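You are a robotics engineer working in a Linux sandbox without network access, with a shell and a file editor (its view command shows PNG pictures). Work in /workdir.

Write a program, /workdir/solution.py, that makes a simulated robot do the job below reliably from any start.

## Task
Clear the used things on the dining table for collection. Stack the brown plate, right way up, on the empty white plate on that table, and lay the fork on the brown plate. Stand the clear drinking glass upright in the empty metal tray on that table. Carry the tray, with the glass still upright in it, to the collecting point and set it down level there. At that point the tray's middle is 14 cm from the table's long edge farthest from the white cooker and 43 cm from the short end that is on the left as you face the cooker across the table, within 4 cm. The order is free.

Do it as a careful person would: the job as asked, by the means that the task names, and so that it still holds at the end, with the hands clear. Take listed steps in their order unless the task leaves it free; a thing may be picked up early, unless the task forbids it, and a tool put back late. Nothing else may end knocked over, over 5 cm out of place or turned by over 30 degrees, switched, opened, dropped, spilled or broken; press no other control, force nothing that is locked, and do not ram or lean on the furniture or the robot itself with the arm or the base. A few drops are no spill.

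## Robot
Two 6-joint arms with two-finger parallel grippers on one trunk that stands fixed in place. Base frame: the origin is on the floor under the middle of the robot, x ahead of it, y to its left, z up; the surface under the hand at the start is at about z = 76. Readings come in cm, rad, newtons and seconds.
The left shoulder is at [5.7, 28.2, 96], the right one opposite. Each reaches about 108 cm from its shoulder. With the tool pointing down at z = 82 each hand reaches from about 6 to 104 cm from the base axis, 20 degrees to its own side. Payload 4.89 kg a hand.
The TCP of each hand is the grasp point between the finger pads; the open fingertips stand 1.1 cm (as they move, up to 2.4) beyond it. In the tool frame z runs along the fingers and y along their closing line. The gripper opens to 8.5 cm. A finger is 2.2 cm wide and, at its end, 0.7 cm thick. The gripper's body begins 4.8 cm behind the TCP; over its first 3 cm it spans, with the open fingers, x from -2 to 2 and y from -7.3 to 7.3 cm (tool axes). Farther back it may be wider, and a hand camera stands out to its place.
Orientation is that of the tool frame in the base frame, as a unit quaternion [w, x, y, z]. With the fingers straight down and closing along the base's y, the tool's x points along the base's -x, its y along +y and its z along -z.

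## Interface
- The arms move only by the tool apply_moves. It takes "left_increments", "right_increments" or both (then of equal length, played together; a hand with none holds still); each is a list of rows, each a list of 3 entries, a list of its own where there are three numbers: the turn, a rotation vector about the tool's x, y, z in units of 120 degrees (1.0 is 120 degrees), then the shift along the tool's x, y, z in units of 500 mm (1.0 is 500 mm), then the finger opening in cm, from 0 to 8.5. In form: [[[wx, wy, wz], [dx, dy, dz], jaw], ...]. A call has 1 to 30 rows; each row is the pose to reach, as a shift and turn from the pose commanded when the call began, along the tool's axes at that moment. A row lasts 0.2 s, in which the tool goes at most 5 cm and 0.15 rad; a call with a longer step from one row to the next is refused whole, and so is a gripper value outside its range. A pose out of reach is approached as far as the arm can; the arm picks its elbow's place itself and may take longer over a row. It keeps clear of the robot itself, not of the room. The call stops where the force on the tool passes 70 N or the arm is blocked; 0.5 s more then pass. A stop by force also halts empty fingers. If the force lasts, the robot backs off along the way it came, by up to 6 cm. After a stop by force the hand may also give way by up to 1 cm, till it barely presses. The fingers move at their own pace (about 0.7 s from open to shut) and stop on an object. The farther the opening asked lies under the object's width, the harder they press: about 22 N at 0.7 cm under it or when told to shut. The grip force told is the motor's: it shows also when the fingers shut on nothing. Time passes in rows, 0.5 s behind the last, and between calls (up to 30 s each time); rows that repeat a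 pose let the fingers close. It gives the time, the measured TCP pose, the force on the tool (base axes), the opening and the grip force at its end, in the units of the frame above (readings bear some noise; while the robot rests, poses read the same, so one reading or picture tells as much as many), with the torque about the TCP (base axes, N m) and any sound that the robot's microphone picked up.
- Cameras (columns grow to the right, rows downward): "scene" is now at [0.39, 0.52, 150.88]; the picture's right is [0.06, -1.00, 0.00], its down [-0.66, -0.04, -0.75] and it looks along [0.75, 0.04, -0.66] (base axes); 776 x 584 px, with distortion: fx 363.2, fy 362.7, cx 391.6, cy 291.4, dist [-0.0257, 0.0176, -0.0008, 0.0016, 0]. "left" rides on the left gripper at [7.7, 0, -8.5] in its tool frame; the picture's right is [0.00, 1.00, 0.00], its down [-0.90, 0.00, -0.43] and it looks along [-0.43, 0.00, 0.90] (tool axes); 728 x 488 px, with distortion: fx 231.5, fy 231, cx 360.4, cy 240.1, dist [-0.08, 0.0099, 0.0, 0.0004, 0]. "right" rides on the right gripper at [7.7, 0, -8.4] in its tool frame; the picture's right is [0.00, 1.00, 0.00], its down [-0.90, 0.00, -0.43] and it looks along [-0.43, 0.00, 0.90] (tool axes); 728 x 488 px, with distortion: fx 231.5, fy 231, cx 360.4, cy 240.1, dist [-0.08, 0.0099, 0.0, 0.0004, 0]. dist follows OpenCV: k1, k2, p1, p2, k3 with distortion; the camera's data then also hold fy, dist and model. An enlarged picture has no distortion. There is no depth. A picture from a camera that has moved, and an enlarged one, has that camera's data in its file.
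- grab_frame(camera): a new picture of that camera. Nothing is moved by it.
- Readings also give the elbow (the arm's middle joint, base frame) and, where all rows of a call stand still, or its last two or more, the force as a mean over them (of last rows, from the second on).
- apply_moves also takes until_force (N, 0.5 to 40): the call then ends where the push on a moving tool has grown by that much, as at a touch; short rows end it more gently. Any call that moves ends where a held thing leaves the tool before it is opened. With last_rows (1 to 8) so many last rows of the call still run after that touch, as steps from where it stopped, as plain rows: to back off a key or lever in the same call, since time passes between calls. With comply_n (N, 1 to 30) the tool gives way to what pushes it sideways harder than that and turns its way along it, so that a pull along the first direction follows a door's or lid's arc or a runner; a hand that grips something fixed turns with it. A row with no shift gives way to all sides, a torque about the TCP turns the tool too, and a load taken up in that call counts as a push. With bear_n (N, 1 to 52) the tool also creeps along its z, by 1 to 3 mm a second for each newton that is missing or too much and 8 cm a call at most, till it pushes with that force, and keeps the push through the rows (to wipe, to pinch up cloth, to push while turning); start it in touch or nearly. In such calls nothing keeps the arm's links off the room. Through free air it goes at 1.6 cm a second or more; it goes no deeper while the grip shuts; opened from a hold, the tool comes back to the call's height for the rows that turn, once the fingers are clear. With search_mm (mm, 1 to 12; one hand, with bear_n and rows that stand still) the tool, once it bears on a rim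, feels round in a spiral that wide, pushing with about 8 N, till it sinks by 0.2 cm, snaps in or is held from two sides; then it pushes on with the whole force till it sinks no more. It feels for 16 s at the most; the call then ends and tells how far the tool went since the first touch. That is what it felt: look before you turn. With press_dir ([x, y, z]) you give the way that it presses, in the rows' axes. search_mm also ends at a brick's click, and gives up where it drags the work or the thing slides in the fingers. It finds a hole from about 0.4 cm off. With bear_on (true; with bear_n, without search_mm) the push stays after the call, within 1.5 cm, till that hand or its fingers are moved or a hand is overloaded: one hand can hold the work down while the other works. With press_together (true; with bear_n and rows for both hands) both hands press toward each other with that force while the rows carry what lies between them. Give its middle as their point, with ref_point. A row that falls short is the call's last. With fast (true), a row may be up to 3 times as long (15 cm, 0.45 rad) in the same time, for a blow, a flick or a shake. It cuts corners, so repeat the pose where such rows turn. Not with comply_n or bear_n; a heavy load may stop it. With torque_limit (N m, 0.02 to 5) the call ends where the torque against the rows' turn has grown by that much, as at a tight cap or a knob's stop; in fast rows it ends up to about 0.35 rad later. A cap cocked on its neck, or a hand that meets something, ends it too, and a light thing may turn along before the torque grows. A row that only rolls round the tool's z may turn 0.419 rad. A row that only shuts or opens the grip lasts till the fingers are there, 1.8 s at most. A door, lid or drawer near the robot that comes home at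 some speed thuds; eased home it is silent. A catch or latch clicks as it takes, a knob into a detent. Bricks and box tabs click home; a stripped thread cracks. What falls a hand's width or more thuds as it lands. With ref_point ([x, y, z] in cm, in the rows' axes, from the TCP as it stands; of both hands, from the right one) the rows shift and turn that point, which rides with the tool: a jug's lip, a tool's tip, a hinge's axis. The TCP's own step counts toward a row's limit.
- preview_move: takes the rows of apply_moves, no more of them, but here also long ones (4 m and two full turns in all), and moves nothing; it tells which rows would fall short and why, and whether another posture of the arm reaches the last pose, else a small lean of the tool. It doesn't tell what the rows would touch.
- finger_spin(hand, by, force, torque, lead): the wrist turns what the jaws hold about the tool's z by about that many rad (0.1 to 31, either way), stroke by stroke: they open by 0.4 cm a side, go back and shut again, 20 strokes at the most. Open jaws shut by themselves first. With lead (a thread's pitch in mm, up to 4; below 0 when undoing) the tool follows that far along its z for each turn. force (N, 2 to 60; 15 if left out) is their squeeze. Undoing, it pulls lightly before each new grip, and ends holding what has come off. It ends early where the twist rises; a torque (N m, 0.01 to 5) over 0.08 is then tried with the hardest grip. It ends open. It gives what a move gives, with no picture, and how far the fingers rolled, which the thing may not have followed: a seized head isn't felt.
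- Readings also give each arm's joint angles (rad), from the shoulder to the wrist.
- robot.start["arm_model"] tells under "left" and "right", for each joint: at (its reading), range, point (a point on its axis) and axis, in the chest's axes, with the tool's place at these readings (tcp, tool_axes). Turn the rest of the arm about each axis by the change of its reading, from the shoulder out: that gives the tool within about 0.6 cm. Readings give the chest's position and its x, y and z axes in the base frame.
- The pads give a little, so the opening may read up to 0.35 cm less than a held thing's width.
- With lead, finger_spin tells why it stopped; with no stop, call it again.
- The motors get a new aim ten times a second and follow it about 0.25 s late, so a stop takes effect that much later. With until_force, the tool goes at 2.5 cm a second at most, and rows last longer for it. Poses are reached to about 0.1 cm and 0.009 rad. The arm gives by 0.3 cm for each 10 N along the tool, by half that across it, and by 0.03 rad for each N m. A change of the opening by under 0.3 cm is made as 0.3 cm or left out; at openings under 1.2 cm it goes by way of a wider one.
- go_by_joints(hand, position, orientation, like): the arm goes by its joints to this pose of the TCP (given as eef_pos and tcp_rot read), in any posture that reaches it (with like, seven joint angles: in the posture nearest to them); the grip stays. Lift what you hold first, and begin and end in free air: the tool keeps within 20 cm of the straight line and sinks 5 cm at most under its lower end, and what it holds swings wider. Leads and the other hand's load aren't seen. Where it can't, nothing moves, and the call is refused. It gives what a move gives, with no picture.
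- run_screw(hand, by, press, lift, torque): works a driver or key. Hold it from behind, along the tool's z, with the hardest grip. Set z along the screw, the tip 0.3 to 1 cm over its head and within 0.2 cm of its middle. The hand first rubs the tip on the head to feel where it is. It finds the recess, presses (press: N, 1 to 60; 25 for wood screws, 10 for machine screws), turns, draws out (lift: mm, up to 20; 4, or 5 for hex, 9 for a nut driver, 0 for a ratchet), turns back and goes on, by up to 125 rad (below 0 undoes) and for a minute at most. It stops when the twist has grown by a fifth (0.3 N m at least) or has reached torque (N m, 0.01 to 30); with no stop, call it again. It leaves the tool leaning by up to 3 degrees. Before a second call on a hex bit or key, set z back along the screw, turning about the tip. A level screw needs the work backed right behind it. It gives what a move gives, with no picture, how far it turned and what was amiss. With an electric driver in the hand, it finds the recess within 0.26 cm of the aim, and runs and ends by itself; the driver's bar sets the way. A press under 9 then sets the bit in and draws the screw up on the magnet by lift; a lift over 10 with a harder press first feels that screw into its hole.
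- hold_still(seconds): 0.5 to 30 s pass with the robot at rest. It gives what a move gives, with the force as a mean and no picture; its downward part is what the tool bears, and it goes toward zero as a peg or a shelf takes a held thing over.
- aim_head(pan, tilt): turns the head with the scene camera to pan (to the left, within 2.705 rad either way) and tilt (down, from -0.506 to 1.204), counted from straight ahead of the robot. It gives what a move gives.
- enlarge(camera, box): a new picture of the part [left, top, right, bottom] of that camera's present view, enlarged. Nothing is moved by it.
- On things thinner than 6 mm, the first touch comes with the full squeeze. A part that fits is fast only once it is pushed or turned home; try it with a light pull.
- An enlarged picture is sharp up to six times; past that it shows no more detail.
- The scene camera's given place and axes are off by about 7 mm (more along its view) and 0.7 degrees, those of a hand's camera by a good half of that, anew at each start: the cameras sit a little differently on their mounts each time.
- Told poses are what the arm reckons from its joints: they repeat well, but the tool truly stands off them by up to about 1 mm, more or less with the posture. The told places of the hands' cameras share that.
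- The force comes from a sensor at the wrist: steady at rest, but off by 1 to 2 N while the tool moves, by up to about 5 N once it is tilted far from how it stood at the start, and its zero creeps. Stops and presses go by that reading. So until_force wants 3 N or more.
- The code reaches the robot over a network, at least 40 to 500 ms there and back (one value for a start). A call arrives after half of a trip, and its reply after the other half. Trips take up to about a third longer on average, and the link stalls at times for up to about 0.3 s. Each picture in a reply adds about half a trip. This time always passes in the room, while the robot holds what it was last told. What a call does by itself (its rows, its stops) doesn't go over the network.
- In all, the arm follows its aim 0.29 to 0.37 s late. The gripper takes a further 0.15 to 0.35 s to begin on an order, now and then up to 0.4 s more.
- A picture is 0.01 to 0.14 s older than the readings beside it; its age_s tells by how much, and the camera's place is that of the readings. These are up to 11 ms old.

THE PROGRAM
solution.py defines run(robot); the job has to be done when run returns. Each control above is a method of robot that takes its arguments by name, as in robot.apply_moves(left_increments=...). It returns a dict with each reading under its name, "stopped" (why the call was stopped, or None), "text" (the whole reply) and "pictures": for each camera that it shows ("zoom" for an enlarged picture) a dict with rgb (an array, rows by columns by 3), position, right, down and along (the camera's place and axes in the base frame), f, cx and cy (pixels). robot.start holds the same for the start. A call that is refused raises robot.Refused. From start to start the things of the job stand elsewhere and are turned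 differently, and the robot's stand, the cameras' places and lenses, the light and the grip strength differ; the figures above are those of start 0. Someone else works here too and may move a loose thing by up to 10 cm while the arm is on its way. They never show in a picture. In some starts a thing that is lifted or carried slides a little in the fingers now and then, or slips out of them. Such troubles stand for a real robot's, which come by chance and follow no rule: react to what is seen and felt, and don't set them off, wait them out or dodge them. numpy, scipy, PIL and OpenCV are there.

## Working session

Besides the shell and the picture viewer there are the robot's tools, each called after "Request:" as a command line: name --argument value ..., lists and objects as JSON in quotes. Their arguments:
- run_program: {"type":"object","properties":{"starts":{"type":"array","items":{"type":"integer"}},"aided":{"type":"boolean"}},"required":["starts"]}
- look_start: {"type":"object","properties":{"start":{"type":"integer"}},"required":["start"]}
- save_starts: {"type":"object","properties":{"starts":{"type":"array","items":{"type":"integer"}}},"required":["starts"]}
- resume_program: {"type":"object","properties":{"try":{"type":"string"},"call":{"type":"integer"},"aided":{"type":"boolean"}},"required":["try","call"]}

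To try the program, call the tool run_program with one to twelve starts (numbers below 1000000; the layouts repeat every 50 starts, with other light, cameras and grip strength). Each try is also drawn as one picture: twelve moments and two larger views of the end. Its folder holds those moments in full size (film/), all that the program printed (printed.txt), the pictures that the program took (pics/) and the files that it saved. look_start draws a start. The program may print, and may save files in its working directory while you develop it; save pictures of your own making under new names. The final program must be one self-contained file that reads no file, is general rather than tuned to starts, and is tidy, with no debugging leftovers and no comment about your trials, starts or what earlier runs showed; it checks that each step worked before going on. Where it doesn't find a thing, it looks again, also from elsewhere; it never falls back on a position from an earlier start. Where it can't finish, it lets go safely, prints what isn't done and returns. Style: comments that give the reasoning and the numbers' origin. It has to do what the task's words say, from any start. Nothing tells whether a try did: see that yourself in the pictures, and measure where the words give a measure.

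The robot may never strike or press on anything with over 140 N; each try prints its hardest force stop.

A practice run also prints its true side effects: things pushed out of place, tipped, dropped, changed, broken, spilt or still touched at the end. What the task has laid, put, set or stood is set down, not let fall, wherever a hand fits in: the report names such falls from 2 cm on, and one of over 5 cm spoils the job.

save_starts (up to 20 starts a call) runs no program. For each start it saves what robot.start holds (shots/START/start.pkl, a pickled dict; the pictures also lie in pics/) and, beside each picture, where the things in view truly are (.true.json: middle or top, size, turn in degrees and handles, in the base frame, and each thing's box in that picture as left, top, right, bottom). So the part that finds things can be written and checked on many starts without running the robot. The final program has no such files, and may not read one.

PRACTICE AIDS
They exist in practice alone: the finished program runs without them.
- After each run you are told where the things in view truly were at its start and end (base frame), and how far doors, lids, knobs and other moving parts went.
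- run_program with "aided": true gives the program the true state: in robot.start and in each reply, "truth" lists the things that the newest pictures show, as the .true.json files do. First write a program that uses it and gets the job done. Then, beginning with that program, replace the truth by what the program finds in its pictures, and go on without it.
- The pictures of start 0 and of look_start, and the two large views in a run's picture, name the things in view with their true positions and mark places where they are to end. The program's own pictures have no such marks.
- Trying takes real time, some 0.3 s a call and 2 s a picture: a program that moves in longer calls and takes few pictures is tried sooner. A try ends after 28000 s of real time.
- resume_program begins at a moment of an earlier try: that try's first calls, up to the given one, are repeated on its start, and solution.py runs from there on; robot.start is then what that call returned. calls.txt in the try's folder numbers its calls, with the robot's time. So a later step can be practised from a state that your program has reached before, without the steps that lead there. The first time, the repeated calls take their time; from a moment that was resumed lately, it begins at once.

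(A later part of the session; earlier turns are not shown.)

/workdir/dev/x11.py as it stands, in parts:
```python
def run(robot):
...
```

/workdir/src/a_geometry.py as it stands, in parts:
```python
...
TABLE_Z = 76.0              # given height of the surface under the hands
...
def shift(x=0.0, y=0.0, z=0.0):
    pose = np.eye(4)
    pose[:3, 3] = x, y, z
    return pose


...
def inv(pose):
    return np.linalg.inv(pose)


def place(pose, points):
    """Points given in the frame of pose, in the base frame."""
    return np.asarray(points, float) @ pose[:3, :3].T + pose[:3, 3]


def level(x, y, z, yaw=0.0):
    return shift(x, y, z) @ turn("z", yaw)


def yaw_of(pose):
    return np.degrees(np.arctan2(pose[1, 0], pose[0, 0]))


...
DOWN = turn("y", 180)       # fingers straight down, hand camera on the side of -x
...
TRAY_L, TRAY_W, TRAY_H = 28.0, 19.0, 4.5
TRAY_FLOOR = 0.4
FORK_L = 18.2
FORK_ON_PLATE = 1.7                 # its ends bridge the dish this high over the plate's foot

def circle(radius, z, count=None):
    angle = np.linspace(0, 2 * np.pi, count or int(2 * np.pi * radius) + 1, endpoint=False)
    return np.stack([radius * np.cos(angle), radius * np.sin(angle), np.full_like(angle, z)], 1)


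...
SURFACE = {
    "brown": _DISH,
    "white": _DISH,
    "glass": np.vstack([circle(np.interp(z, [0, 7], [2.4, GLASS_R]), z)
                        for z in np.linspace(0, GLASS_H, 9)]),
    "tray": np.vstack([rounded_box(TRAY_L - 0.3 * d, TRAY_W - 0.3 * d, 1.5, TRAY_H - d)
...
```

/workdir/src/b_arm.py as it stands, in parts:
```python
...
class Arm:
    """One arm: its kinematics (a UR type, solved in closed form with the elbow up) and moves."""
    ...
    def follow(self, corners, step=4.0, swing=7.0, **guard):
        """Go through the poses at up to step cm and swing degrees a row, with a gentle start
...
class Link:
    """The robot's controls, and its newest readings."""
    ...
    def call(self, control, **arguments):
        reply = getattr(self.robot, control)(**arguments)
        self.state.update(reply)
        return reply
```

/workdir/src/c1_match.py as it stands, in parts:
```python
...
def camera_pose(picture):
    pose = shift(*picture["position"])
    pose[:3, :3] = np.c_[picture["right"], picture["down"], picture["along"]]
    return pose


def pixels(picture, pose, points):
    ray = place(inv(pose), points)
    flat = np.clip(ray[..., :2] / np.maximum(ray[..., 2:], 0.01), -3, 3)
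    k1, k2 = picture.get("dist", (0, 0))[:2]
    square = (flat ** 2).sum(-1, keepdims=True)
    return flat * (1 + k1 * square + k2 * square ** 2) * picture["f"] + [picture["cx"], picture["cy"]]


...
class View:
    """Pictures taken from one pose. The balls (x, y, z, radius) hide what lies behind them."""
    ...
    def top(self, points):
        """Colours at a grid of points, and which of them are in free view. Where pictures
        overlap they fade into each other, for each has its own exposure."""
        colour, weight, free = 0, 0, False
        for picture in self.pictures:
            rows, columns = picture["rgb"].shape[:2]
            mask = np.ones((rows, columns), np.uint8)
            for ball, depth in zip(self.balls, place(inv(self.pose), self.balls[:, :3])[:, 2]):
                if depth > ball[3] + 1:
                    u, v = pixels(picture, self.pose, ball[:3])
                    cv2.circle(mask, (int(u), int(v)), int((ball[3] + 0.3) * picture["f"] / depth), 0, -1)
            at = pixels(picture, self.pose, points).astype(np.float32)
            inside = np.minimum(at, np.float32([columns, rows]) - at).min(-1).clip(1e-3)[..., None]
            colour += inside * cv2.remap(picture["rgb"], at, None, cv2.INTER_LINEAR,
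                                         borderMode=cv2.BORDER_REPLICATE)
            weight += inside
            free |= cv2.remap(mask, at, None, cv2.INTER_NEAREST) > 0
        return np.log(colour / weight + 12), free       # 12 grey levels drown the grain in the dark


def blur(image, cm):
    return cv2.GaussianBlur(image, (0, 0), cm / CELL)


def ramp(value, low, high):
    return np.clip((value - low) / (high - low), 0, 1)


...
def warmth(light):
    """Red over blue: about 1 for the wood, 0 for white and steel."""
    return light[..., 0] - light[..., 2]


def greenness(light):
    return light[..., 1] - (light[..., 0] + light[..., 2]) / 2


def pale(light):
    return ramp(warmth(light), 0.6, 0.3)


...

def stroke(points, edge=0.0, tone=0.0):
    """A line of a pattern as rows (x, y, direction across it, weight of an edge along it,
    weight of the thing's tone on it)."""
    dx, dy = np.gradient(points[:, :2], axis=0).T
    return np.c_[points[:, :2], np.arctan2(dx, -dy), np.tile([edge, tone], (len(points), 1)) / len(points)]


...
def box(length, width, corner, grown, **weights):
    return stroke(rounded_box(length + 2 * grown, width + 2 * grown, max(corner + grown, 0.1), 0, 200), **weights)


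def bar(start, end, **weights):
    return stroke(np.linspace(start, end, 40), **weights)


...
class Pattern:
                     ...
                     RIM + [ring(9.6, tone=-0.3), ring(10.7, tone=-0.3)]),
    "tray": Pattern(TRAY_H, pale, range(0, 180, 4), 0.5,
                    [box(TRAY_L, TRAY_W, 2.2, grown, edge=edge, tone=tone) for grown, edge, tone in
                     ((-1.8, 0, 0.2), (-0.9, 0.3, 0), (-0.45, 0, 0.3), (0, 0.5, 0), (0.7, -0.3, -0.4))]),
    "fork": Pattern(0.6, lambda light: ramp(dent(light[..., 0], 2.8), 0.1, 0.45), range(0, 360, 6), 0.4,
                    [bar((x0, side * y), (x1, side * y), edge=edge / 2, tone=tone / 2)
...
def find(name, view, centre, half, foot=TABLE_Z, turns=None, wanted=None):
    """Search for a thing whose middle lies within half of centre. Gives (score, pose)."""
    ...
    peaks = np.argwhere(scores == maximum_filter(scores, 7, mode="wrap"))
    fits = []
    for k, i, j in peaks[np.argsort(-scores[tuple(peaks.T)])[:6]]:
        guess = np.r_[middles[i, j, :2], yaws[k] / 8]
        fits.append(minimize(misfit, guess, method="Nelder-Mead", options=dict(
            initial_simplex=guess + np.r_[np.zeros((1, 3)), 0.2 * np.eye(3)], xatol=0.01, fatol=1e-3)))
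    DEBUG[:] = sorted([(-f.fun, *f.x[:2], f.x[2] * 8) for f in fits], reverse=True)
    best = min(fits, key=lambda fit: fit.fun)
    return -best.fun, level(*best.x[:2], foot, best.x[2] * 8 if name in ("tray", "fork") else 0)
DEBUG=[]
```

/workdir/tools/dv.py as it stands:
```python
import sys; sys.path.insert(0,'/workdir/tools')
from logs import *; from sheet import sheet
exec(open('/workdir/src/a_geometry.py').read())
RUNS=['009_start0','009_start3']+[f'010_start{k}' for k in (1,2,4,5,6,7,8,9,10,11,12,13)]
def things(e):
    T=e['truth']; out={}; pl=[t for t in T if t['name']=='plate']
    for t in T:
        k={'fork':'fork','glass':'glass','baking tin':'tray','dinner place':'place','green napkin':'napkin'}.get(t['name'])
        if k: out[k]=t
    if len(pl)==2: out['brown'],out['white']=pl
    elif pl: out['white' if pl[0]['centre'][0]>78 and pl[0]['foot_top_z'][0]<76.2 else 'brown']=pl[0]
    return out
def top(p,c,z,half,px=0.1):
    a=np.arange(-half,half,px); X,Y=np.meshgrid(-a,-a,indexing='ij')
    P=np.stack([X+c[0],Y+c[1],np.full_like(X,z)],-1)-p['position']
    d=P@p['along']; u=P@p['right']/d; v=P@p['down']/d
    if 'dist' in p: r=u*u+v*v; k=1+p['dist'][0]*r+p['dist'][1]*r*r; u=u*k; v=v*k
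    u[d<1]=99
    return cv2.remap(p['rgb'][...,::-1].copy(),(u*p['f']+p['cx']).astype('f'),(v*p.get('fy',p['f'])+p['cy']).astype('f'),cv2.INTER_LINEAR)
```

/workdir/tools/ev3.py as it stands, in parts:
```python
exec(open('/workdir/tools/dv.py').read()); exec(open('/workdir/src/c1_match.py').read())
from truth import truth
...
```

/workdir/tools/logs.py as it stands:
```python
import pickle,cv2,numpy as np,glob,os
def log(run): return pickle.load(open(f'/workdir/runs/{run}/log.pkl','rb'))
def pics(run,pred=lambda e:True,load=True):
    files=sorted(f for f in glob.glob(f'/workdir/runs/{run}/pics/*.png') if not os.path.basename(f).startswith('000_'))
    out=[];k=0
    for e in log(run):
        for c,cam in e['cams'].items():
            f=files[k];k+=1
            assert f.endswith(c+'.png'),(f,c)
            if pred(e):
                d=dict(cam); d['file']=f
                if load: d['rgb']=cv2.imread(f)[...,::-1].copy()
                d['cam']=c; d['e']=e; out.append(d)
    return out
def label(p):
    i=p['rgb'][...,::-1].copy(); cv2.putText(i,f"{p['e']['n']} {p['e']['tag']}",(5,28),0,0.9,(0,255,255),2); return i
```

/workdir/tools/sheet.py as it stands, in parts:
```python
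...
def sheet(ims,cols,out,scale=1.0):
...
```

```bash
cd /workdir && python3 - <<'E'
s=open('src/c1_match.py').read()
s=s.replace('''            for ball, depth in zip(self.balls, place(inv(self.pose), self.balls[:, :3])[:, 2]):
                if depth > ball[3] + 1:
                    u, v = pixels(picture, self.pose, ball[:3])
                    cv2.circle(mask, (int(u), int(v)), int((ball[3] + 0.3) * picture["f"] / depth), 0, -1)
''','''            for (u, v), radius, depth in zip(pixels(picture, self.pose, centres), radii, depths):
                if depth > radius + 1:
                    cv2.circle(mask, (int(u), int(v)), int((radius + 0.3) * picture["f"] / depth), 0, -1)
''').replace('''        colour, weight, free = 0, 0, False
''','''        colour, weight, free = 0, 0, False
        centres, radii = self.balls[:, :3], self.balls[:, 3]
        depths = place(inv(self.pose), centres)[:, 2]
''').replace("ramp(warmth(light), 0.6, 0.3)","ramp(warmth(light), 0.6, 0.35)")
s=s.replace('''def stroke(''','''def steel(light):
    return pale(light) * ramp(blur(greenness(light), 0.5), 0.08, 0.03)


def cloth(light):
    """The napkin's green and white checks, 3.5 cm from one to the next."""
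    return ramp(warmth(light), 0.35, 0.2) * ramp(cv2.dilate(blur(greenness(light), 0.2), np.ones((31, 31))), 0.05, 0.1)


def brighter(light):
    return ramp(light[..., 1] - blur(light[..., 1], 2.0), -0.25, 0.25)


def stroke(''')
a=s.index('    "tray": Pattern'); b=s.index('    "fork": Pattern')
s=s[:a]+'''    "tray": Pattern(TRAY_H, steel, range(0, 180, 4), 0.5,
                    [box(TRAY_L, TRAY_W, 1.8, grown, edge=edge, tone=tone) for grown, edge, tone in
                     ((-1.2, -0.2, 0.1), (-0.45, 0.4, 0), (0, 0, 0.4), (0.45, 0.5, 0), (1.2, -0.3, -0.5))]),
    "napkin": Pattern(0.1, cloth, range(-45, 45, 3), 0.5,
                      [box(NAPKIN, NAPKIN, 0, grown, edge=edge, tone=tone) for grown, edge, tone in
                       ((-4, 0, 0.2), (-1, 0, 0.2), (-0.4, 0, 0.2), (0, 0.2, 0), (0.4, 0, -0.3), (1, 0, -0.3))]),
    "corner": Pattern(0, brighter, range(-12, 13, 2), 0.5,
                      [line for inward, edge, tone in ((1.5, 0, 0.2), (0.5, 0, 0.3), (0, 0.2, 0), (-0.5, 0, -0.3), (-1.5, 0, -0.2))
                       for line in (bar((inward, -inward), (inward, -24), edge=edge, tone=tone),
                                    bar((inward, -inward), (18, -inward), edge=edge, tone=tone))]),
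'''+s[b:]
s=s.replace('''best.x[2] * 8 if name in ("tray", "fork") else 0)''','''best.x[2] * 8 if len(pattern.turns) > 1 else 0)''')
open('src/c1_match.py','w').write(s)
s=open('src/a_geometry.py').read()
s=s.replace("FORK_L = 18.2\n","NAPKIN = 24.0                       # a square, lying open beside the tray or partly under it\nFORK_L = 18.2\n")
open('src/a_geometry.py','w').write(s)
E
cat >> tools/dv.py <<'E'
exec(open('/workdir/src/b_arm.py').read())
class _R: pass
def arms_at(run,e):
    r=_R(); r.start=pickle.load(open(f"/workdir/shots/{int(run.split('start')[1])%50}/start.pkl",'rb')); L=Link(r); A=[Arm(L,'left'),Arm(L,'right')]; L.state.update(e['state']); return A
def robot_balls(run,e): return np.vstack([a.balls(a.joints,a.gap) for a in arms_at(run,e)])
def pose_of(t):
    if 'own_corners' in t:
        c=np.array(t['own_corners']); d=c[3]+c[2]-c[0]-c[1]; return level(*t['centre'][:2],76,np.degrees(np.arctan2(d[1],d[0])))
    return level(*t['centre'][:2],t['foot_top_z'][0],t['yaw'])
E
cat > tools/ev1.py <<'E'
import time
exec(open('/workdir/tools/dv.py').read()); exec(open('/workdir/src/c1_match.py').read())
names=sys.argv[1].split(',')
def show(name,s,p,P):
    d=p[:2,3]-P[:2,3]; dy=(yaw_of(p)-yaw_of(P)+180)%360-180
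    if name=='tray': dy=(dy+90)%180-90
    rival=max([f[0] for f in DEBUG if np.hypot(f[1]-p[0,3],f[2]-p[1,3])>1.5]+[0])
    flip=max([f[0] for f in DEBUG if np.hypot(f[1]-p[0,3],f[2]-p[1,3])<4 and abs((f[3]-yaw_of(p)+180)%360-180)>90]+[0])
    return f"| {name[0]} {s:.2f}/{rival:.2f}"+(f"/{flip:.2f}" if name=='fork' else '')+f" {d[0]:+.1f} {d[1]:+.1f}"+(f" {dy:+.0f}" if name in('tray','fork','napkin','corner') else '')+' '
if __name__=='__main__':
  for r in RUNS:
    Z=[p for p in pics(r,lambda e:e['tag']=='survey') if p['cam']=='zoom']
    out=r[9:]+' '; t0=time.time()
    for k in (0,len(Z)-2):
        T={**things(Z[k]['e']),**things(Z[k+1]['e'])}
        if k==0:
            s,p=find('brown',View(Z[:2],camera_pose(Z[0])),np.array([65,15.]),(15,15)); off=shift(*(p[:2,3]-T['brown']['centre'][:2]))
        for name in names:
            if name not in T or (k and name in('white','napkin')): continue
            t=T[name]; P=off@pose_of(t); foot=P[2,3]+(0.2 if name=='fork' and k else 0)
            hide=[h for h in dict(fork=['tray','glass']+(['brown','white'] if k==0 else []),napkin=['tray']).get(name,[]) if h in T]
            balls=np.vstack([np.zeros((0,4))]+[np.c_[place(off@pose_of(T[h]),SURFACE[h]),np.ones(len(SURFACE[h]))] for h in hide])
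            V=View(Z[k:k+2],camera_pose(Z[k]),balls)
            c,h=((70,-40),(22,25)) if name=='napkin' else (T['brown']['centre'],(7,7)) if name=='fork' and k else ((75,0),(22,42))
            s,p=find(name,V,np.array(c,float)[:2],h,foot)
            out+=show(name,s,p,P)
        out+='|'
    print(out,f'{time.time()-t0:.0f}s',flush=True)
E
python3 tools/ev1.py tray,fork,napkin
```

```text
0 | t 1.08/0.65 -0.3 +0.3 -0 | f 1.02/0.63/0.73 -0.1 +0.2 -0 | n 0.79/0.31 -0.2 +0.5 -0 || t 1.13/0.60 +0.2 -0.0 -0 | f 0.80/0.58/0.76 -0.2 -0.9 +6 | 6s
3 | t 0.79/0.50 +1.3 -0.8 +0 | f 0.83/0.69/0.55 -0.0 +0.0 +0 | n 0.51/0.41 +1.0 -0.5 +3 || t 0.81/0.55 +0.3 +0.4 +2 | f 0.62/0.35/0.45 -0.3 +0.1 +6 | 6s
1 | t 0.63/0.45 +2.9 -1.1 +1 | f 1.05/0.66/0.68 +1.1 -0.1 +1 | n 0.50/0.35 +2.1 -2.0 +3 || t 0.78/0.52 +0.8 +0.5 +2 | f 0.63/0.47/0.53 +1.6 -0.3 +10 | 6s
2 | t 0.74/0.55 +0.0 -0.3 -0 | f 0.98/0.56/0.66 +0.5 -0.2 +0 | n 0.64/0.45 +0.3 -1.3 +1 || t 0.84/0.54 +0.4 +0.4 +0 | f 0.77/0.59/0.68 -0.8 -1.0 +176 | 6s
4 | t 0.64/0.47 +1.3 -1.2 -1 | f 0.95/0.60/0.66 +0.7 -0.5 -0 | n 0.62/0.47 -0.2 -2.0 +0 || t 0.62/0.48 +0.4 +0.9 -0 | f 0.68/0.46/0.53 +1.6 +0.4 +1 | 6s
5 | t 0.82/0.53 -0.3 +0.8 +1 | f 0.81/0.60/0.58 -0.0 +0.3 +1 | n 0.45/0.35 +1.2 -6.7 -3 || t 1.01/0.59 +0.3 -0.1 +1 | f 0.54/0.36/0.43 -1.0 -0.1 +3 | 6s
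6 | t 0.82/0.50 +0.2 +0.3 +0 | f 0.99/0.71/0.68 -0.3 +0.3 +0 | n 0.65/0.52 +0.4 +0.4 +2 || t 1.08/0.56 +0.1 +0.0 -0 | f 0.57/0.33/0.43 -0.5 +0.1 +2 | 6s
7 | t 0.63/0.40 +0.3 -0.3 -0 | f 1.02/0.63/0.67 +0.4 -0.1 +0 | n 0.33/0.33 +3.3 +6.5 -29 || t 0.85/0.47 +0.5 +0.5 +1 | f 0.54/0.43/0.54 +1.5 +0.6 +179 | 6s
8 | t 1.05/0.70 -0.3 +0.2 -0 | f 0.82/0.62/0.69 -0.4 +0.2 -1 | n 0.66/0.47 -0.3 +0.5 +2 || t 0.89/0.53 +0.2 +0.2 +0 | f 0.68/0.46/0.57 -0.3 +0.1 +5 | 6s
9 | t 1.10/0.56 -0.1 +0.2 -0 | f 0.85/0.58/0.65 -0.2 +0.2 -1 | n 0.60/0.46 -0.3 +0.4 +1 || t 0.98/0.58 +0.1 -0.0 -1 | f 0.79/0.63/0.72 -0.2 -0.9 +5 | 6s
10 | t 0.91/0.51 -0.2 +0.2 -1 | f 1.07/0.67/0.74 -0.2 +0.1 -0 | n 0.26/0.26 +2.5 +9.1 -29 || t 0.85/0.43 +0.2 +0.1 -0 | f 0.64/0.45/0.57 +0.8 -1.1 +7 | 6s
11 | t 0.78/0.62 +1.1 -0.8 -1 | f 0.98/0.61/0.67 +0.5 +0.0 -0 | n 0.57/0.38 +0.9 -1.5 +2 || t 0.88/0.58 +0.3 +0.1 +1 | f 0.57/0.53/0.52 +0.9 +0.2 +1 | 6s
12 | t 0.80/0.42 -0.2 +0.0 -0 | f 0.85/0.67/0.78 -0.9 -0.7 -174 | n 0.79/0.50 -0.4 -0.2 -1 || t 1.02/0.55 +0.2 +0.1 -0 | f 0.56/0.43/0.49 -0.5 -0.4 +5 | 6s
13 | t 1.02/0.61 -0.1 +0.7 +0 | f 0.92/0.64/0.69 -0.2 +0.5 -0 | n 0.59/0.37 +0.6 +0.9 +1 || t 1.05/0.55 +0.0 -0.1 +0 | f 0.68/0.52/0.64 +0.0 -0.8 -173 | 6s
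```

```bash
cd /workdir
cat > src/c2_eyes.py <<'E'


class Eyes:
    def __init__(self, link, arms):
        self.link, self.arms = link, {arm.side: arm for arm in arms}
        self.lens = dict(link.state["pictures"])
        self.mount = {side: inv(arm.pose) @ camera_pose(self.lens[side]) for side, arm in self.arms.items()}
        self.head_error = np.eye(4)

    def aim(self, pan=0.0, tilt=0.8):
        self.link.call("aim_head", pan=pan, tilt=tilt)
        self.lens["scene"] = self.link.call("grab_frame", camera="scene")["pictures"]["scene"]

    def look(self, camera, *regions):
        """A view made of enlarged pictures of regions (middle, half extent) of the table."""
        lens = self.lens[camera]
        told = self.arms[camera].pose @ self.mount[camera] if camera in self.arms else camera_pose(lens)
        pictures = []
        for centre, half in regions:
            corners = [(centre[0] + i * half[0], centre[1] + j * half[1], TABLE_Z + z)
                       for i, j, z in product((-1, 1), (-1, 1), (0, 5))]
            at = np.clip(pixels(lens, told, corners), 0, lens["rgb"].shape[1::-1])
            box = np.r_[at.min(0), at.max(0)].astype(int).tolist()
            pictures.append(self.link.call("enlarge", camera=camera, box=box)["pictures"]["zoom"])
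        pose = camera_pose(pictures[0]) @ (np.eye(4) if camera in self.arms else self.head_error)
        return View(pictures, pose, np.vstack([arm.balls(arm.joints, arm.gap) for arm in self.arms.values()]))
E
cat > dev/logger.py <<'E'


import pickle
def _p(*a): print(*a,file=open('notes.txt','a'))
_LOG=[]; _N=[0]
_call=Link.call
def _logged(self,control,**kw):
    _N[0]+=1
    try: r=_call(self,control,**kw)
    except Exception as x:
        _p('  REFUSED',_N[0],control,str(x)[:200]); raise
    e={k:v for k,v in r.items() if k not in('pictures',)}
    e['n']=_N[0]; e['control']=control; e['kw']={k:(v if 'increments' not in k else len(v)) for k,v in kw.items()}
    e['cams']={c:{k:v for k,v in p.items() if k!='rgb'} for c,p in r.get('pictures',{}).items()}
    e['tag']=getattr(self,'tag',None)
    e['state']={k:v for k,v in self.state.items() if k not in('pictures','truth','text','arm_model')}
    _LOG.append(e); pickle.dump(_LOG,open('log.pkl','wb'))
    if r.get('stopped') and 'as much as was asked' not in r['stopped']: _p('  STOP',_N[0],r['stopped'][:90])
    return r
Link.call=_logged
E
cat > dev/d1.py <<'E'
def run(robot):
    link=Link(robot); arms=[Arm(link,'left'),Arm(link,'right')]; eyes=Eyes(link,arms)
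    for a in arms: a.follow([shift(58,46*a.sign,112)@DOWN])
    eyes.aim()
    link.tag='survey'; eyes.look('scene',*[((73,y),(30,23)) for y in (44,0,-44)])
    link.tag='park'; eyes.look('left',((58,58),(20,22))); eyes.look('left',((68,14),(24,24))); eyes.look('right',((68,-22),(26,26)))
E
cat src/a_geometry.py src/b_arm.py src/c1_match.py src/c2_eyes.py dev/logger.py dev/d1.py > solution.py
```

```text
(no output)
```

Request:
run_program --starts '[114,115]' --aided true

```text
start 114: the program ran to its end; ended at 7 s after 10 calls; force stops 0; side effects: none; picture: runs/027_start114/film.png
truly, at the start (base frame, cm): plate middle [60.0, 21.0, 77.4], turned -90.0 degrees; plate middle [86.0, 31.0, 77.4], turned -90.0 degrees; fork middle [67.8, 1.5, 76.4], turned 6.0 degrees; glass middle [85.4, -16.0, 80.7], turned 174.0 degrees; baking tin middle [62.0, -20.0, 78.3], turned -90.0 degrees; dinner place top [65.0, 35.0, 76.0], turned -90.0 degrees; mug middle [85.8, 47.5, 80.6], turned -60.0 degrees; green napkin middle [65.2, -43.1, 76.1], its own corners [[51.3, -32.4, 76.1], [54.2, -56.2, 76.1], [78.2, -53.5, 76.1], [75.3, -29.8, 76.6]], 100% lying open
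truly, at the end (base frame, cm): plate middle [60.0, 21.0, 77.4], turned -90.0 degrees; plate middle [86.0, 31.0, 77.4], turned -90.0 degrees; fork middle [67.8, 1.5, 76.4], turned 6.0 degrees; glass middle [85.4, -16.0, 80.7], turned 174.0 degrees; baking tin middle [62.0, -20.0, 78.3], turned -90.0 degrees; dinner place top [65.0, 35.0, 76.0], turned -90.0 degrees; green napkin middle [65.2, -43.1, 76.1], its own corners [[51.3, -32.4, 76.1], [54.2, -56.2, 76.1], [78.2, -53.5, 76.1], [75.3, -29.8, 76.6]], 100% lying open; mug middle [85.8, 47.5, 80.6], turned -60.0 degrees

start 115: the program ran to its end; ended at 7 s after 10 calls; force stops 0; side effects: none; picture: runs/027_start115/film.png
truly, at the start (base frame, cm): plate middle [58.5, 17.9, 77.4], turned 17.0 degrees; plate middle [86.0, 21.0, 77.4], turned -90.0 degrees; fork middle [61.8, -10.8, 76.4], turned 1.0 degrees; glass middle [78.4, 3.0, 80.7], turned -29.0 degrees; baking tin middle [59.6, -33.1, 78.3], turned -88.0 degrees; dinner place top [65.0, 25.0, 76.0], turned -90.0 degrees; mug middle [85.8, 37.5, 80.6], turned -60.0 degrees; green napkin middle [65.2, -53.1, 76.1], its own corners [[51.3, -42.5, 76.0], [54.2, -66.2, 76.1], [78.2, -63.5, 76.1], [75.3, -39.8, 76.6]], 100% lying open
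truly, at the end (base frame, cm): plate middle [58.5, 17.9, 77.4], turned 17.0 degrees; plate middle [86.0, 21.0, 77.4], turned -90.0 degrees; fork middle [61.8, -10.8, 76.4], turned 1.0 degrees; glass middle [78.4, 3.0, 80.7], turned -29.0 degrees; baking tin middle [59.6, -33.1, 78.3], turned -88.0 degrees; dinner place top [65.0, 25.0, 76.0], turned -90.0 degrees; green napkin middle [65.2, -53.1, 76.1], its own corners [[51.3, -42.5, 76.0], [54.2, -66.2, 76.1], [78.2, -63.5, 76.1], [75.3, -39.8, 76.6]], 100% lying open; mug middle [85.8, 37.5, 80.6], turned -60.0 degrees
```

```bash
cd /workdir && python3 -c "
exec(open('tools/dv.py').read())
P=pics('027_start115')
print([p['rgb'].shape for p in P],[round(p['f']) for p in P])
sheet([label(p) for p in P[1:]],3,'view/a.png',0.75)
"
```

```text
[(584, 776, 3), (584, 776, 3), (584, 776, 3), (584, 776, 3), (485, 728, 3), (485, 728, 3), (485, 728, 3)] [368, 1142, 1258, 1154, 414, 390, 362]
```

View /workdir/view/a.png

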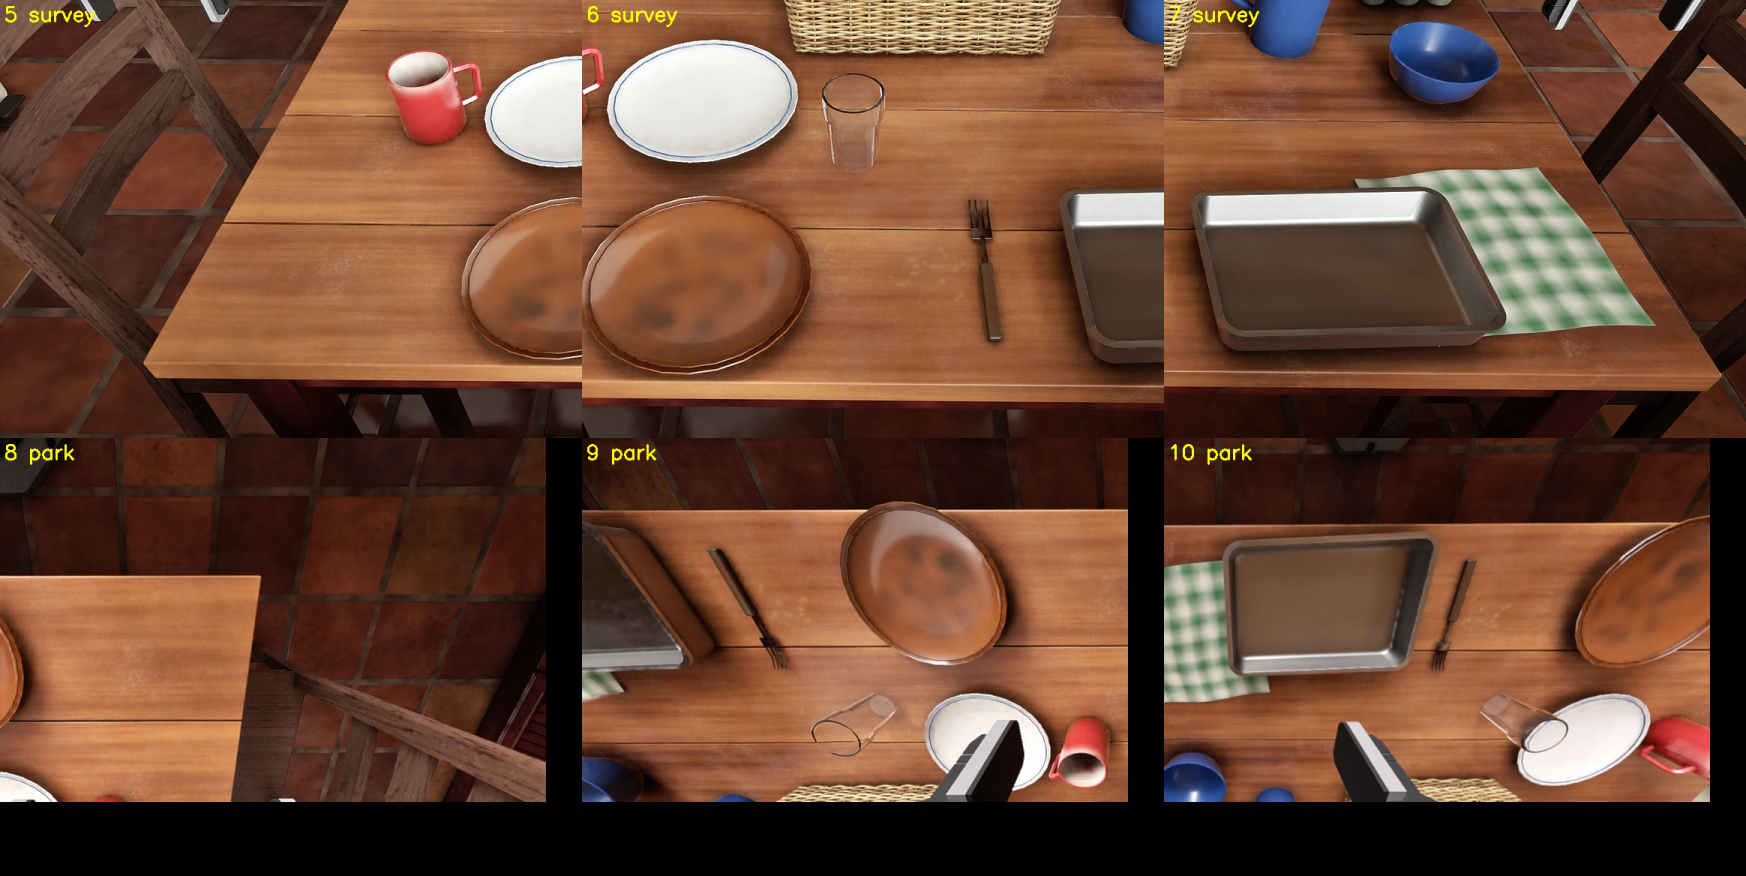

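Request:
run_program --starts '[116,117,118,119,120,121,122,123,124,125,126,127]' --aided true

```text
start 116: the program ran to its end; ended at 8 s after 10 calls; force stops 0; side effects: none; picture: runs/028_start116/film.png
truly, at the start (base frame, cm): plate middle [60.0, 21.0, 77.4], turned -90.0 degrees; plate middle [86.0, 31.0, 77.4], turned -90.0 degrees; fork middle [66.2, -0.2, 76.4], turned -21.0 degrees; glass middle [84.6, -1.9, 80.7], turned -29.0 degrees; baking tin middle [61.8, -24.1, 78.3], turned 17.0 degrees; dinner place top [65.0, 35.0, 76.0], turned -90.0 degrees; green napkin middle [65.2, -43.1, 76.1], its own corners [[51.3, -32.5, 76.0], [54.2, -56.2, 76.1], [78.2, -53.5, 76.1], [75.3, -29.8, 76.6]], 100% lying open
truly, at the end (base frame, cm): plate middle [60.0, 21.0, 77.4], turned -90.0 degrees; plate middle [86.0, 31.0, 77.4], turned -90.0 degrees; fork middle [66.2, -0.2, 76.4], turned -21.0 degrees; glass middle [84.6, -1.9, 80.7], turned -29.0 degrees; baking tin middle [61.8, -24.1, 78.3], turned 17.0 degrees; dinner place top [65.0, 35.0, 76.0], turned -90.0 degrees; green napkin middle [65.2, -43.1, 76.1], its own corners [[51.3, -32.5, 76.0], [54.2, -56.2, 76.1], [78.2, -53.5, 76.1], [75.3, -29.8, 76.6]], 100% lying open; mug middle [85.8, 47.5, 80.6], turned -60.0 degrees

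start 117: the program ran to its end; ended at 12 s after 10 calls; force stops 0; side effects: none; picture: runs/028_start117/film.png
truly, at the start (base frame, cm): plate middle [60.0, 16.0, 77.4], turned -90.0 degrees; plate middle [86.0, 26.0, 77.4], turned -90.0 degrees; fork middle [64.0, -1.1, 76.4], turned -90.0 degrees; glass middle [82.7, 1.2, 80.7], turned 51.0 degrees; baking tin middle [68.2, -29.0, 78.3], turned 18.0 degrees; dinner place top [65.0, 30.0, 76.0], turned -90.0 degrees; mug middle [85.8, 42.5, 80.6], turned -60.0 degrees; green napkin middle [65.2, -48.1, 76.1], its own corners [[51.3, -37.4, 76.1], [54.2, -61.2, 76.1], [78.2, -58.5, 76.1], [75.3, -34.8, 76.6]], 100% lying open
truly, at the end (base frame, cm): plate middle [60.0, 16.0, 77.4], turned -90.0 degrees; plate middle [86.0, 26.0, 77.4], turned -90.0 degrees; fork middle [64.0, -1.1, 76.4], turned -90.0 degrees; glass middle [82.7, 1.2, 80.7], turned 51.0 degrees; baking tin middle [68.2, -29.0, 78.3], turned 18.0 degrees; dinner place top [65.0, 30.0, 76.0], turned -90.0 degrees; green napkin middle [65.2, -48.1, 76.1], its own corners [[51.3, -37.4, 76.1], [54.2, -61.2, 76.1], [78.2, -58.5, 76.1], [75.3, -34.8, 76.6]], 100% lying open; mug middle [85.8, 42.5, 80.6], turned -60.0 degrees

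start 118: the program ran to its end; ended at 6 s after 10 calls; force stops 0; side effects: none; picture: runs/028_start118/film.png
truly, at the start (base frame, cm): plate middle [53.2, 12.0, 77.4], turned -5.0 degrees; plate middle [81.0, 21.0, 77.4], turned -90.0 degrees; fork middle [58.0, -8.7, 76.4], turned 179.0 degrees; glass middle [79.2, -16.5, 80.7], turned 155.0 degrees; baking tin middle [60.9, -26.0, 78.2], turned -93.0 degrees; dinner place top [60.0, 25.0, 76.0], turned -90.0 degrees; mug middle [80.8, 37.5, 80.6], turned -60.0 degrees; green napkin middle [60.2, -53.1, 76.1], its own corners [[46.3, -42.4, 76.1], [49.2, -66.2, 76.1], [73.2, -63.5, 76.1], [70.3, -39.8, 76.6]], 100% lying open; bowl middle [89.0, -55.0, 79.1], turned -90.0 degrees
truly, at the end (base frame, cm): plate middle [53.2, 12.0, 77.4], turned -5.0 degrees; plate middle [81.0, 21.0, 77.4], turned -90.0 degrees; fork middle [58.0, -8.7, 76.4], turned 179.0 degrees; glass middle [79.2, -16.5, 80.7], turned 155.0 degrees; baking tin middle [60.9, -26.0, 78.2], turned -93.0 degrees; dinner place top [60.0, 25.0, 76.0], turned -90.0 degrees; green napkin middle [60.2, -53.1, 76.1], its own corners [[46.3, -42.4, 76.1], [49.2, -66.2, 76.1], [73.2, -63.5, 76.1], [70.3, -39.8, 76.6]], 100% lying open; mug middle [80.8, 37.5, 80.6], turned -60.0 degrees

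start 119: the program ran to its end; ended at 9 s after 10 calls; force stops 0; side effects: none; picture: runs/028_start119/film.png
truly, at the start (base frame, cm): plate middle [58.5, 21.5, 77.4], turned -175.0 degrees; plate middle [86.0, 26.0, 77.4], turned -90.0 degrees; fork middle [66.0, -0.6, 76.4], turned 69.0 degrees; glass middle [88.4, -11.5, 80.7], turned -55.0 degrees; baking tin middle [63.4, -27.2, 78.3], turned -165.0 degrees; dinner place top [65.0, 30.0, 76.0], turned -90.0 degrees; green napkin middle [65.2, -48.1, 76.1], its own corners [[51.3, -37.5, 76.0], [54.2, -61.2, 76.1], [78.2, -58.5, 76.1], [75.3, -34.8, 76.6]], 100% lying open
truly, at the end (base frame, cm): plate middle [58.5, 21.5, 77.4], turned -175.0 degrees; plate middle [86.0, 26.0, 77.4], turned -90.0 degrees; fork middle [66.0, -0.6, 76.4], turned 69.0 degrees; glass middle [88.4, -11.5, 80.7], turned -55.0 degrees; baking tin middle [63.4, -27.2, 78.3], turned -165.0 degrees; dinner place top [65.0, 30.0, 76.0], turned -90.0 degrees; green napkin middle [65.2, -48.1, 76.1], its own corners [[51.3, -37.5, 76.0], [54.2, -61.2, 76.1], [78.2, -58.5, 76.1], [75.3, -34.8, 76.6]], 100% lying open; mug middle [85.8, 42.5, 80.6], turned -60.0 degrees

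start 120: the program ran to its end; ended at 11 s after 10 calls; force stops 0; side effects: none; picture: runs/028_start120/film.png
truly, at the start (base frame, cm): plate middle [63.4, 11.3, 77.4], turned 60.0 degrees; plate middle [91.0, 26.0, 77.4], turned -90.0 degrees; fork middle [66.9, -9.9, 76.4], turned 177.0 degrees; glass middle [93.6, -2.7, 80.7], turned -12.0 degrees; baking tin middle [69.8, -24.8, 78.2], turned 12.0 degrees; dinner place top [70.0, 30.0, 76.0], turned -90.0 degrees; green napkin middle [70.2, -48.1, 76.1], its own corners [[56.3, -37.5, 76.1], [59.2, -61.2, 76.1], [83.2, -58.5, 76.1], [80.3, -34.8, 76.6]], 100% lying open; bowl middle [99.0, -50.0, 79.1], turned -90.0 degrees; mug middle [90.8, 42.5, 80.6], turned -60.0 degrees
truly, at the end (base frame, cm): plate middle [63.4, 11.3, 77.4], turned 60.0 degrees; plate middle [91.0, 26.0, 77.4], turned -90.0 degrees; fork middle [66.9, -9.9, 76.4], turned 177.0 degrees; glass middle [93.6, -2.7, 80.7], turned -12.0 degrees; baking tin middle [69.8, -24.8, 78.2], turned 12.0 degrees; dinner place top [70.0, 30.0, 76.0], turned -90.0 degrees; green napkin middle [70.2, -48.1, 76.1], its own corners [[56.3, -37.5, 76.1], [59.2, -61.2, 76.1], [83.2, -58.5, 76.1], [80.3, -34.8, 76.6]], 100% lying open

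start 121: the program ran to its end; ended at 8 s after 10 calls; force stops 0; side effects: none; picture: runs/028_start121/film.png
truly, at the start (base frame, cm): plate middle [62.4, 20.0, 77.4], turned 177.0 degrees; plate middle [86.0, 26.0, 77.4], turned -90.0 degrees; fork middle [76.3, 0.3, 76.4], turned 11.0 degrees; glass middle [80.6, -8.0, 80.7], turned -76.0 degrees; baking tin middle [75.0, -28.4, 78.3], turned -176.0 degrees; dinner place top [65.0, 30.0, 76.0], turned -90.0 degrees; green napkin middle [65.2, -48.1, 76.1], its own corners [[51.3, -37.4, 76.1], [54.2, -61.2, 76.1], [78.2, -58.5, 76.1], [75.3, -34.8, 76.6]], 100% lying open; mug middle [85.8, 42.5, 80.6], turned -60.0 degrees; bowl middle [94.0, -50.0, 79.1], turned -90.0 degrees
truly, at the end (base frame, cm): plate middle [62.4, 20.0, 77.4], turned 177.0 degrees; plate middle [86.0, 26.0, 77.4], turned -90.0 degrees; fork middle [76.3, 0.3, 76.4], turned 11.0 degrees; glass middle [80.6, -8.0, 80.7], turned -76.0 degrees; baking tin middle [75.0, -28.4, 78.3], turned -176.0 degrees; dinner place top [65.0, 30.0, 76.0], turned -90.0 degrees; green napkin middle [65.2, -48.1, 76.1], its own corners [[51.3, -37.4, 76.1], [54.2, -61.2, 76.1], [78.2, -58.5, 76.1], [75.3, -34.8, 76.6]], 100% lying open; mug middle [85.8, 42.5, 80.6], turned -60.0 degrees

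start 122: the program ran to its end; ended at 6 s after 10 calls; force stops 0; side effects: none; picture: runs/028_start122/film.png
truly, at the start (base frame, cm): plate middle [60.0, 21.0, 77.4], turned -90.0 degrees; plate middle [86.0, 31.0, 77.4], turned -90.0 degrees; fork middle [68.7, 2.6, 76.4], turned 14.0 degrees; glass middle [86.9, 2.6, 80.7], turned 147.0 degrees; baking tin middle [73.8, -25.1, 78.3], turned 99.0 degrees; dinner place top [65.0, 35.0, 76.0], turned -90.0 degrees; green napkin middle [65.2, -43.1, 76.1], its own corners [[51.3, -32.4, 76.1], [54.2, -56.2, 76.1], [78.2, -53.5, 76.1], [75.3, -29.8, 76.6]], 100% lying open; mug middle [85.8, 47.5, 80.6], turned -60.0 degrees
truly, at the end (base frame, cm): plate middle [60.0, 21.0, 77.4], turned -90.0 degrees; plate middle [86.0, 31.0, 77.4], turned -90.0 degrees; fork middle [68.7, 2.6, 76.4], turned 14.0 degrees; glass middle [86.9, 2.6, 80.7], turned 147.0 degrees; baking tin middle [73.8, -25.1, 78.3], turned 99.0 degrees; dinner place top [65.0, 35.0, 76.0], turned -90.0 degrees; green napkin middle [65.2, -43.1, 76.1], its own corners [[51.3, -32.4, 76.1], [54.2, -56.2, 76.1], [78.2, -53.5, 76.1], [75.3, -29.8, 76.6]], 100% lying open; mug middle [85.8, 47.5, 80.6], turned -60.0 degrees

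start 123: the program ran to its end; ended at 8 s after 10 calls; force stops 0; side effects: none; picture: runs/028_start123/film.png
truly, at the start (base frame, cm): plate middle [65.0, 16.0, 77.4], turned -90.0 degrees; plate middle [91.0, 26.0, 77.4], turned -90.0 degrees; fork middle [69.0, -1.1, 76.4], turned -90.0 degrees; glass middle [84.4, -0.3, 80.7], turned 159.0 degrees; baking tin middle [78.8, -28.5, 78.3], turned 97.0 degrees; dinner place top [70.0, 30.0, 76.0], turned -90.0 degrees; green napkin middle [70.2, -48.1, 76.1], its own corners [[56.3, -37.5, 76.1], [59.2, -61.2, 76.1], [83.2, -58.5, 76.1], [80.3, -34.8, 76.6]], 100% lying open; mug middle [90.8, 42.5, 80.6], turned -60.0 degrees; bowl middle [99.0, -50.0, 79.1], turned -90.0 degrees
truly, at the end (base frame, cm): plate middle [65.0, 16.0, 77.4], turned -90.0 degrees; plate middle [91.0, 26.0, 77.4], turned -90.0 degrees; fork middle [69.0, -1.1, 76.4], turned -90.0 degrees; glass middle [84.4, -0.3, 80.7], turned 159.0 degrees; baking tin middle [78.8, -28.5, 78.3], turned 97.0 degrees; dinner place top [70.0, 30.0, 76.0], turned -90.0 degrees; green napkin middle [70.2, -48.1, 76.1], its own corners [[56.3, -37.5, 76.1], [59.2, -61.2, 76.1], [83.2, -58.5, 76.1], [80.3, -34.8, 76.6]], 100% lying open

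start 124: the program ran to its end; ended at 9 s after 10 calls; force stops 0; side effects: none; picture: runs/028_start124/film.png
truly, at the start (base frame, cm): plate middle [60.0, 16.0, 77.4], turned -90.0 degrees; plate middle [86.0, 26.0, 77.4], turned -90.0 degrees; fork middle [62.4, -5.4, 76.4], turned -136.0 degrees; glass middle [87.0, -13.7, 80.7], turned -93.0 degrees; baking tin middle [64.4, -25.1, 78.2], turned 2.0 degrees; dinner place top [65.0, 30.0, 76.0], turned -90.0 degrees; green napkin middle [65.2, -48.1, 76.1], its own corners [[51.3, -37.4, 76.1], [54.2, -61.2, 76.1], [78.2, -58.5, 76.1], [75.3, -34.8, 76.6]], 100% lying open; bowl middle [94.0, -50.0, 79.1], turned -90.0 degrees
truly, at the end (base frame, cm): plate middle [60.0, 16.0, 77.4], turned -90.0 degrees; plate middle [86.0, 26.0, 77.4], turned -90.0 degrees; fork middle [62.4, -5.4, 76.4], turned -136.0 degrees; glass middle [87.0, -13.7, 80.7], turned -93.0 degrees; baking tin middle [64.4, -25.1, 78.2], turned 2.0 degrees; dinner place top [65.0, 30.0, 76.0], turned -90.0 degrees; green napkin middle [65.2, -48.1, 76.1], its own corners [[51.3, -37.4, 76.1], [54.2, -61.2, 76.1], [78.2, -58.5, 76.1], [75.3, -34.8, 76.6]], 100% lying open; mug middle [85.8, 42.5, 80.6], turned -60.0 degrees

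start 125: the program ran to its end; ended at 8 s after 10 calls; force stops 0; side effects: none; picture: runs/028_start125/film.png
truly, at the start (base frame, cm): plate middle [65.0, 16.0, 77.4], turned -90.0 degrees; plate middle [91.0, 26.0, 77.4], turned -90.0 degrees; fork middle [73.3, -3.2, 76.4], turned 24.0 degrees; glass middle [89.5, 6.7, 80.7], turned 21.0 degrees; baking tin middle [74.2, -27.4, 78.3], turned -172.0 degrees; dinner place top [70.0, 30.0, 76.0], turned -90.0 degrees; mug middle [90.8, 42.5, 80.6], turned -60.0 degrees
truly, at the end (base frame, cm): plate middle [65.0, 16.0, 77.4], turned -90.0 degrees; plate middle [91.0, 26.0, 77.4], turned -90.0 degrees; fork middle [73.3, -3.2, 76.4], turned 24.0 degrees; glass middle [89.5, 6.7, 80.7], turned 21.0 degrees; baking tin middle [74.2, -27.4, 78.3], turned -172.0 degrees; dinner place top [70.0, 30.0, 76.0], turned -90.0 degrees; green napkin middle [70.2, -48.1, 76.1], its own corners [[56.3, -37.5, 76.1], [59.2, -61.2, 76.1], [83.2, -58.5, 76.1], [80.3, -34.8, 76.5]], 100% lying open

start 126: the program ran to its end; ended at 12 s after 10 calls; force stops 0; side effects: none; picture: runs/028_start126/film.png
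truly, at the start (base frame, cm): plate middle [64.0, 26.4, 77.4], turned 5.0 degrees; plate middle [91.0, 31.0, 77.4], turned -90.0 degrees; fork middle [72.6, 2.9, 76.4], turned 132.0 degrees; glass middle [88.7, 4.3, 80.7], turned -62.0 degrees; baking tin middle [70.0, -21.9, 78.3], turned 168.0 degrees; dinner place top [70.0, 35.0, 76.0], turned -90.0 degrees; green napkin middle [70.2, -43.1, 76.1], its own corners [[56.3, -32.5, 76.1], [59.2, -56.2, 76.1], [83.2, -53.5, 76.1], [80.3, -29.8, 76.6]], 100% lying open
truly, at the end (base frame, cm): plate middle [64.0, 26.4, 77.4], turned 5.0 degrees; plate middle [91.0, 31.0, 77.4], turned -90.0 degrees; fork middle [72.6, 2.9, 76.4], turned 132.0 degrees; glass middle [88.7, 4.3, 80.7], turned -62.0 degrees; baking tin middle [70.0, -21.9, 78.3], turned 168.0 degrees; dinner place top [70.0, 35.0, 76.0], turned -90.0 degrees; green napkin middle [70.2, -43.1, 76.1], its own corners [[56.3, -32.5, 76.1], [59.2, -56.2, 76.1], [83.2, -53.5, 76.1], [80.3, -29.8, 76.6]], 100% lying open

start 127: the program ran to its end; ended at 8 s after 10 calls; force stops 0; side effects: none; picture: runs/028_start127/film.png
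truly, at the start (base frame, cm): plate middle [65.0, 21.0, 77.4], turned -90.0 degrees; plate middle [91.0, 31.0, 77.4], turned -90.0 degrees; fork middle [78.2, -4.3, 76.4], turned 5.0 degrees; glass middle [81.0, 3.4, 80.7], turned -159.0 degrees; baking tin middle [75.8, -20.7, 78.3], turned 163.0 degrees; dinner place top [70.0, 35.0, 76.0], turned -90.0 degrees; green napkin middle [70.2, -43.1, 76.1], its own corners [[56.3, -32.5, 76.1], [59.2, -56.2, 76.1], [83.2, -53.5, 76.1], [80.3, -29.8, 76.6]], 100% lying open
truly, at the end (base frame, cm): plate middle [65.0, 21.0, 77.4], turned -90.0 degrees; plate middle [91.0, 31.0, 77.4], turned -90.0 degrees; fork middle [78.2, -4.3, 76.4], turned 5.0 degrees; glass middle [81.0, 3.4, 80.7], turned -159.0 degrees; baking tin middle [75.8, -20.7, 78.3], turned 163.0 degrees; dinner place top [70.0, 35.0, 76.0], turned -90.0 degrees; green napkin middle [70.2, -43.1, 76.1], its own corners [[56.3, -32.5, 76.1], [59.2, -56.2, 76.1], [83.2, -53.5, 76.1], [80.3, -29.8, 76.6]], 100% lying open
```

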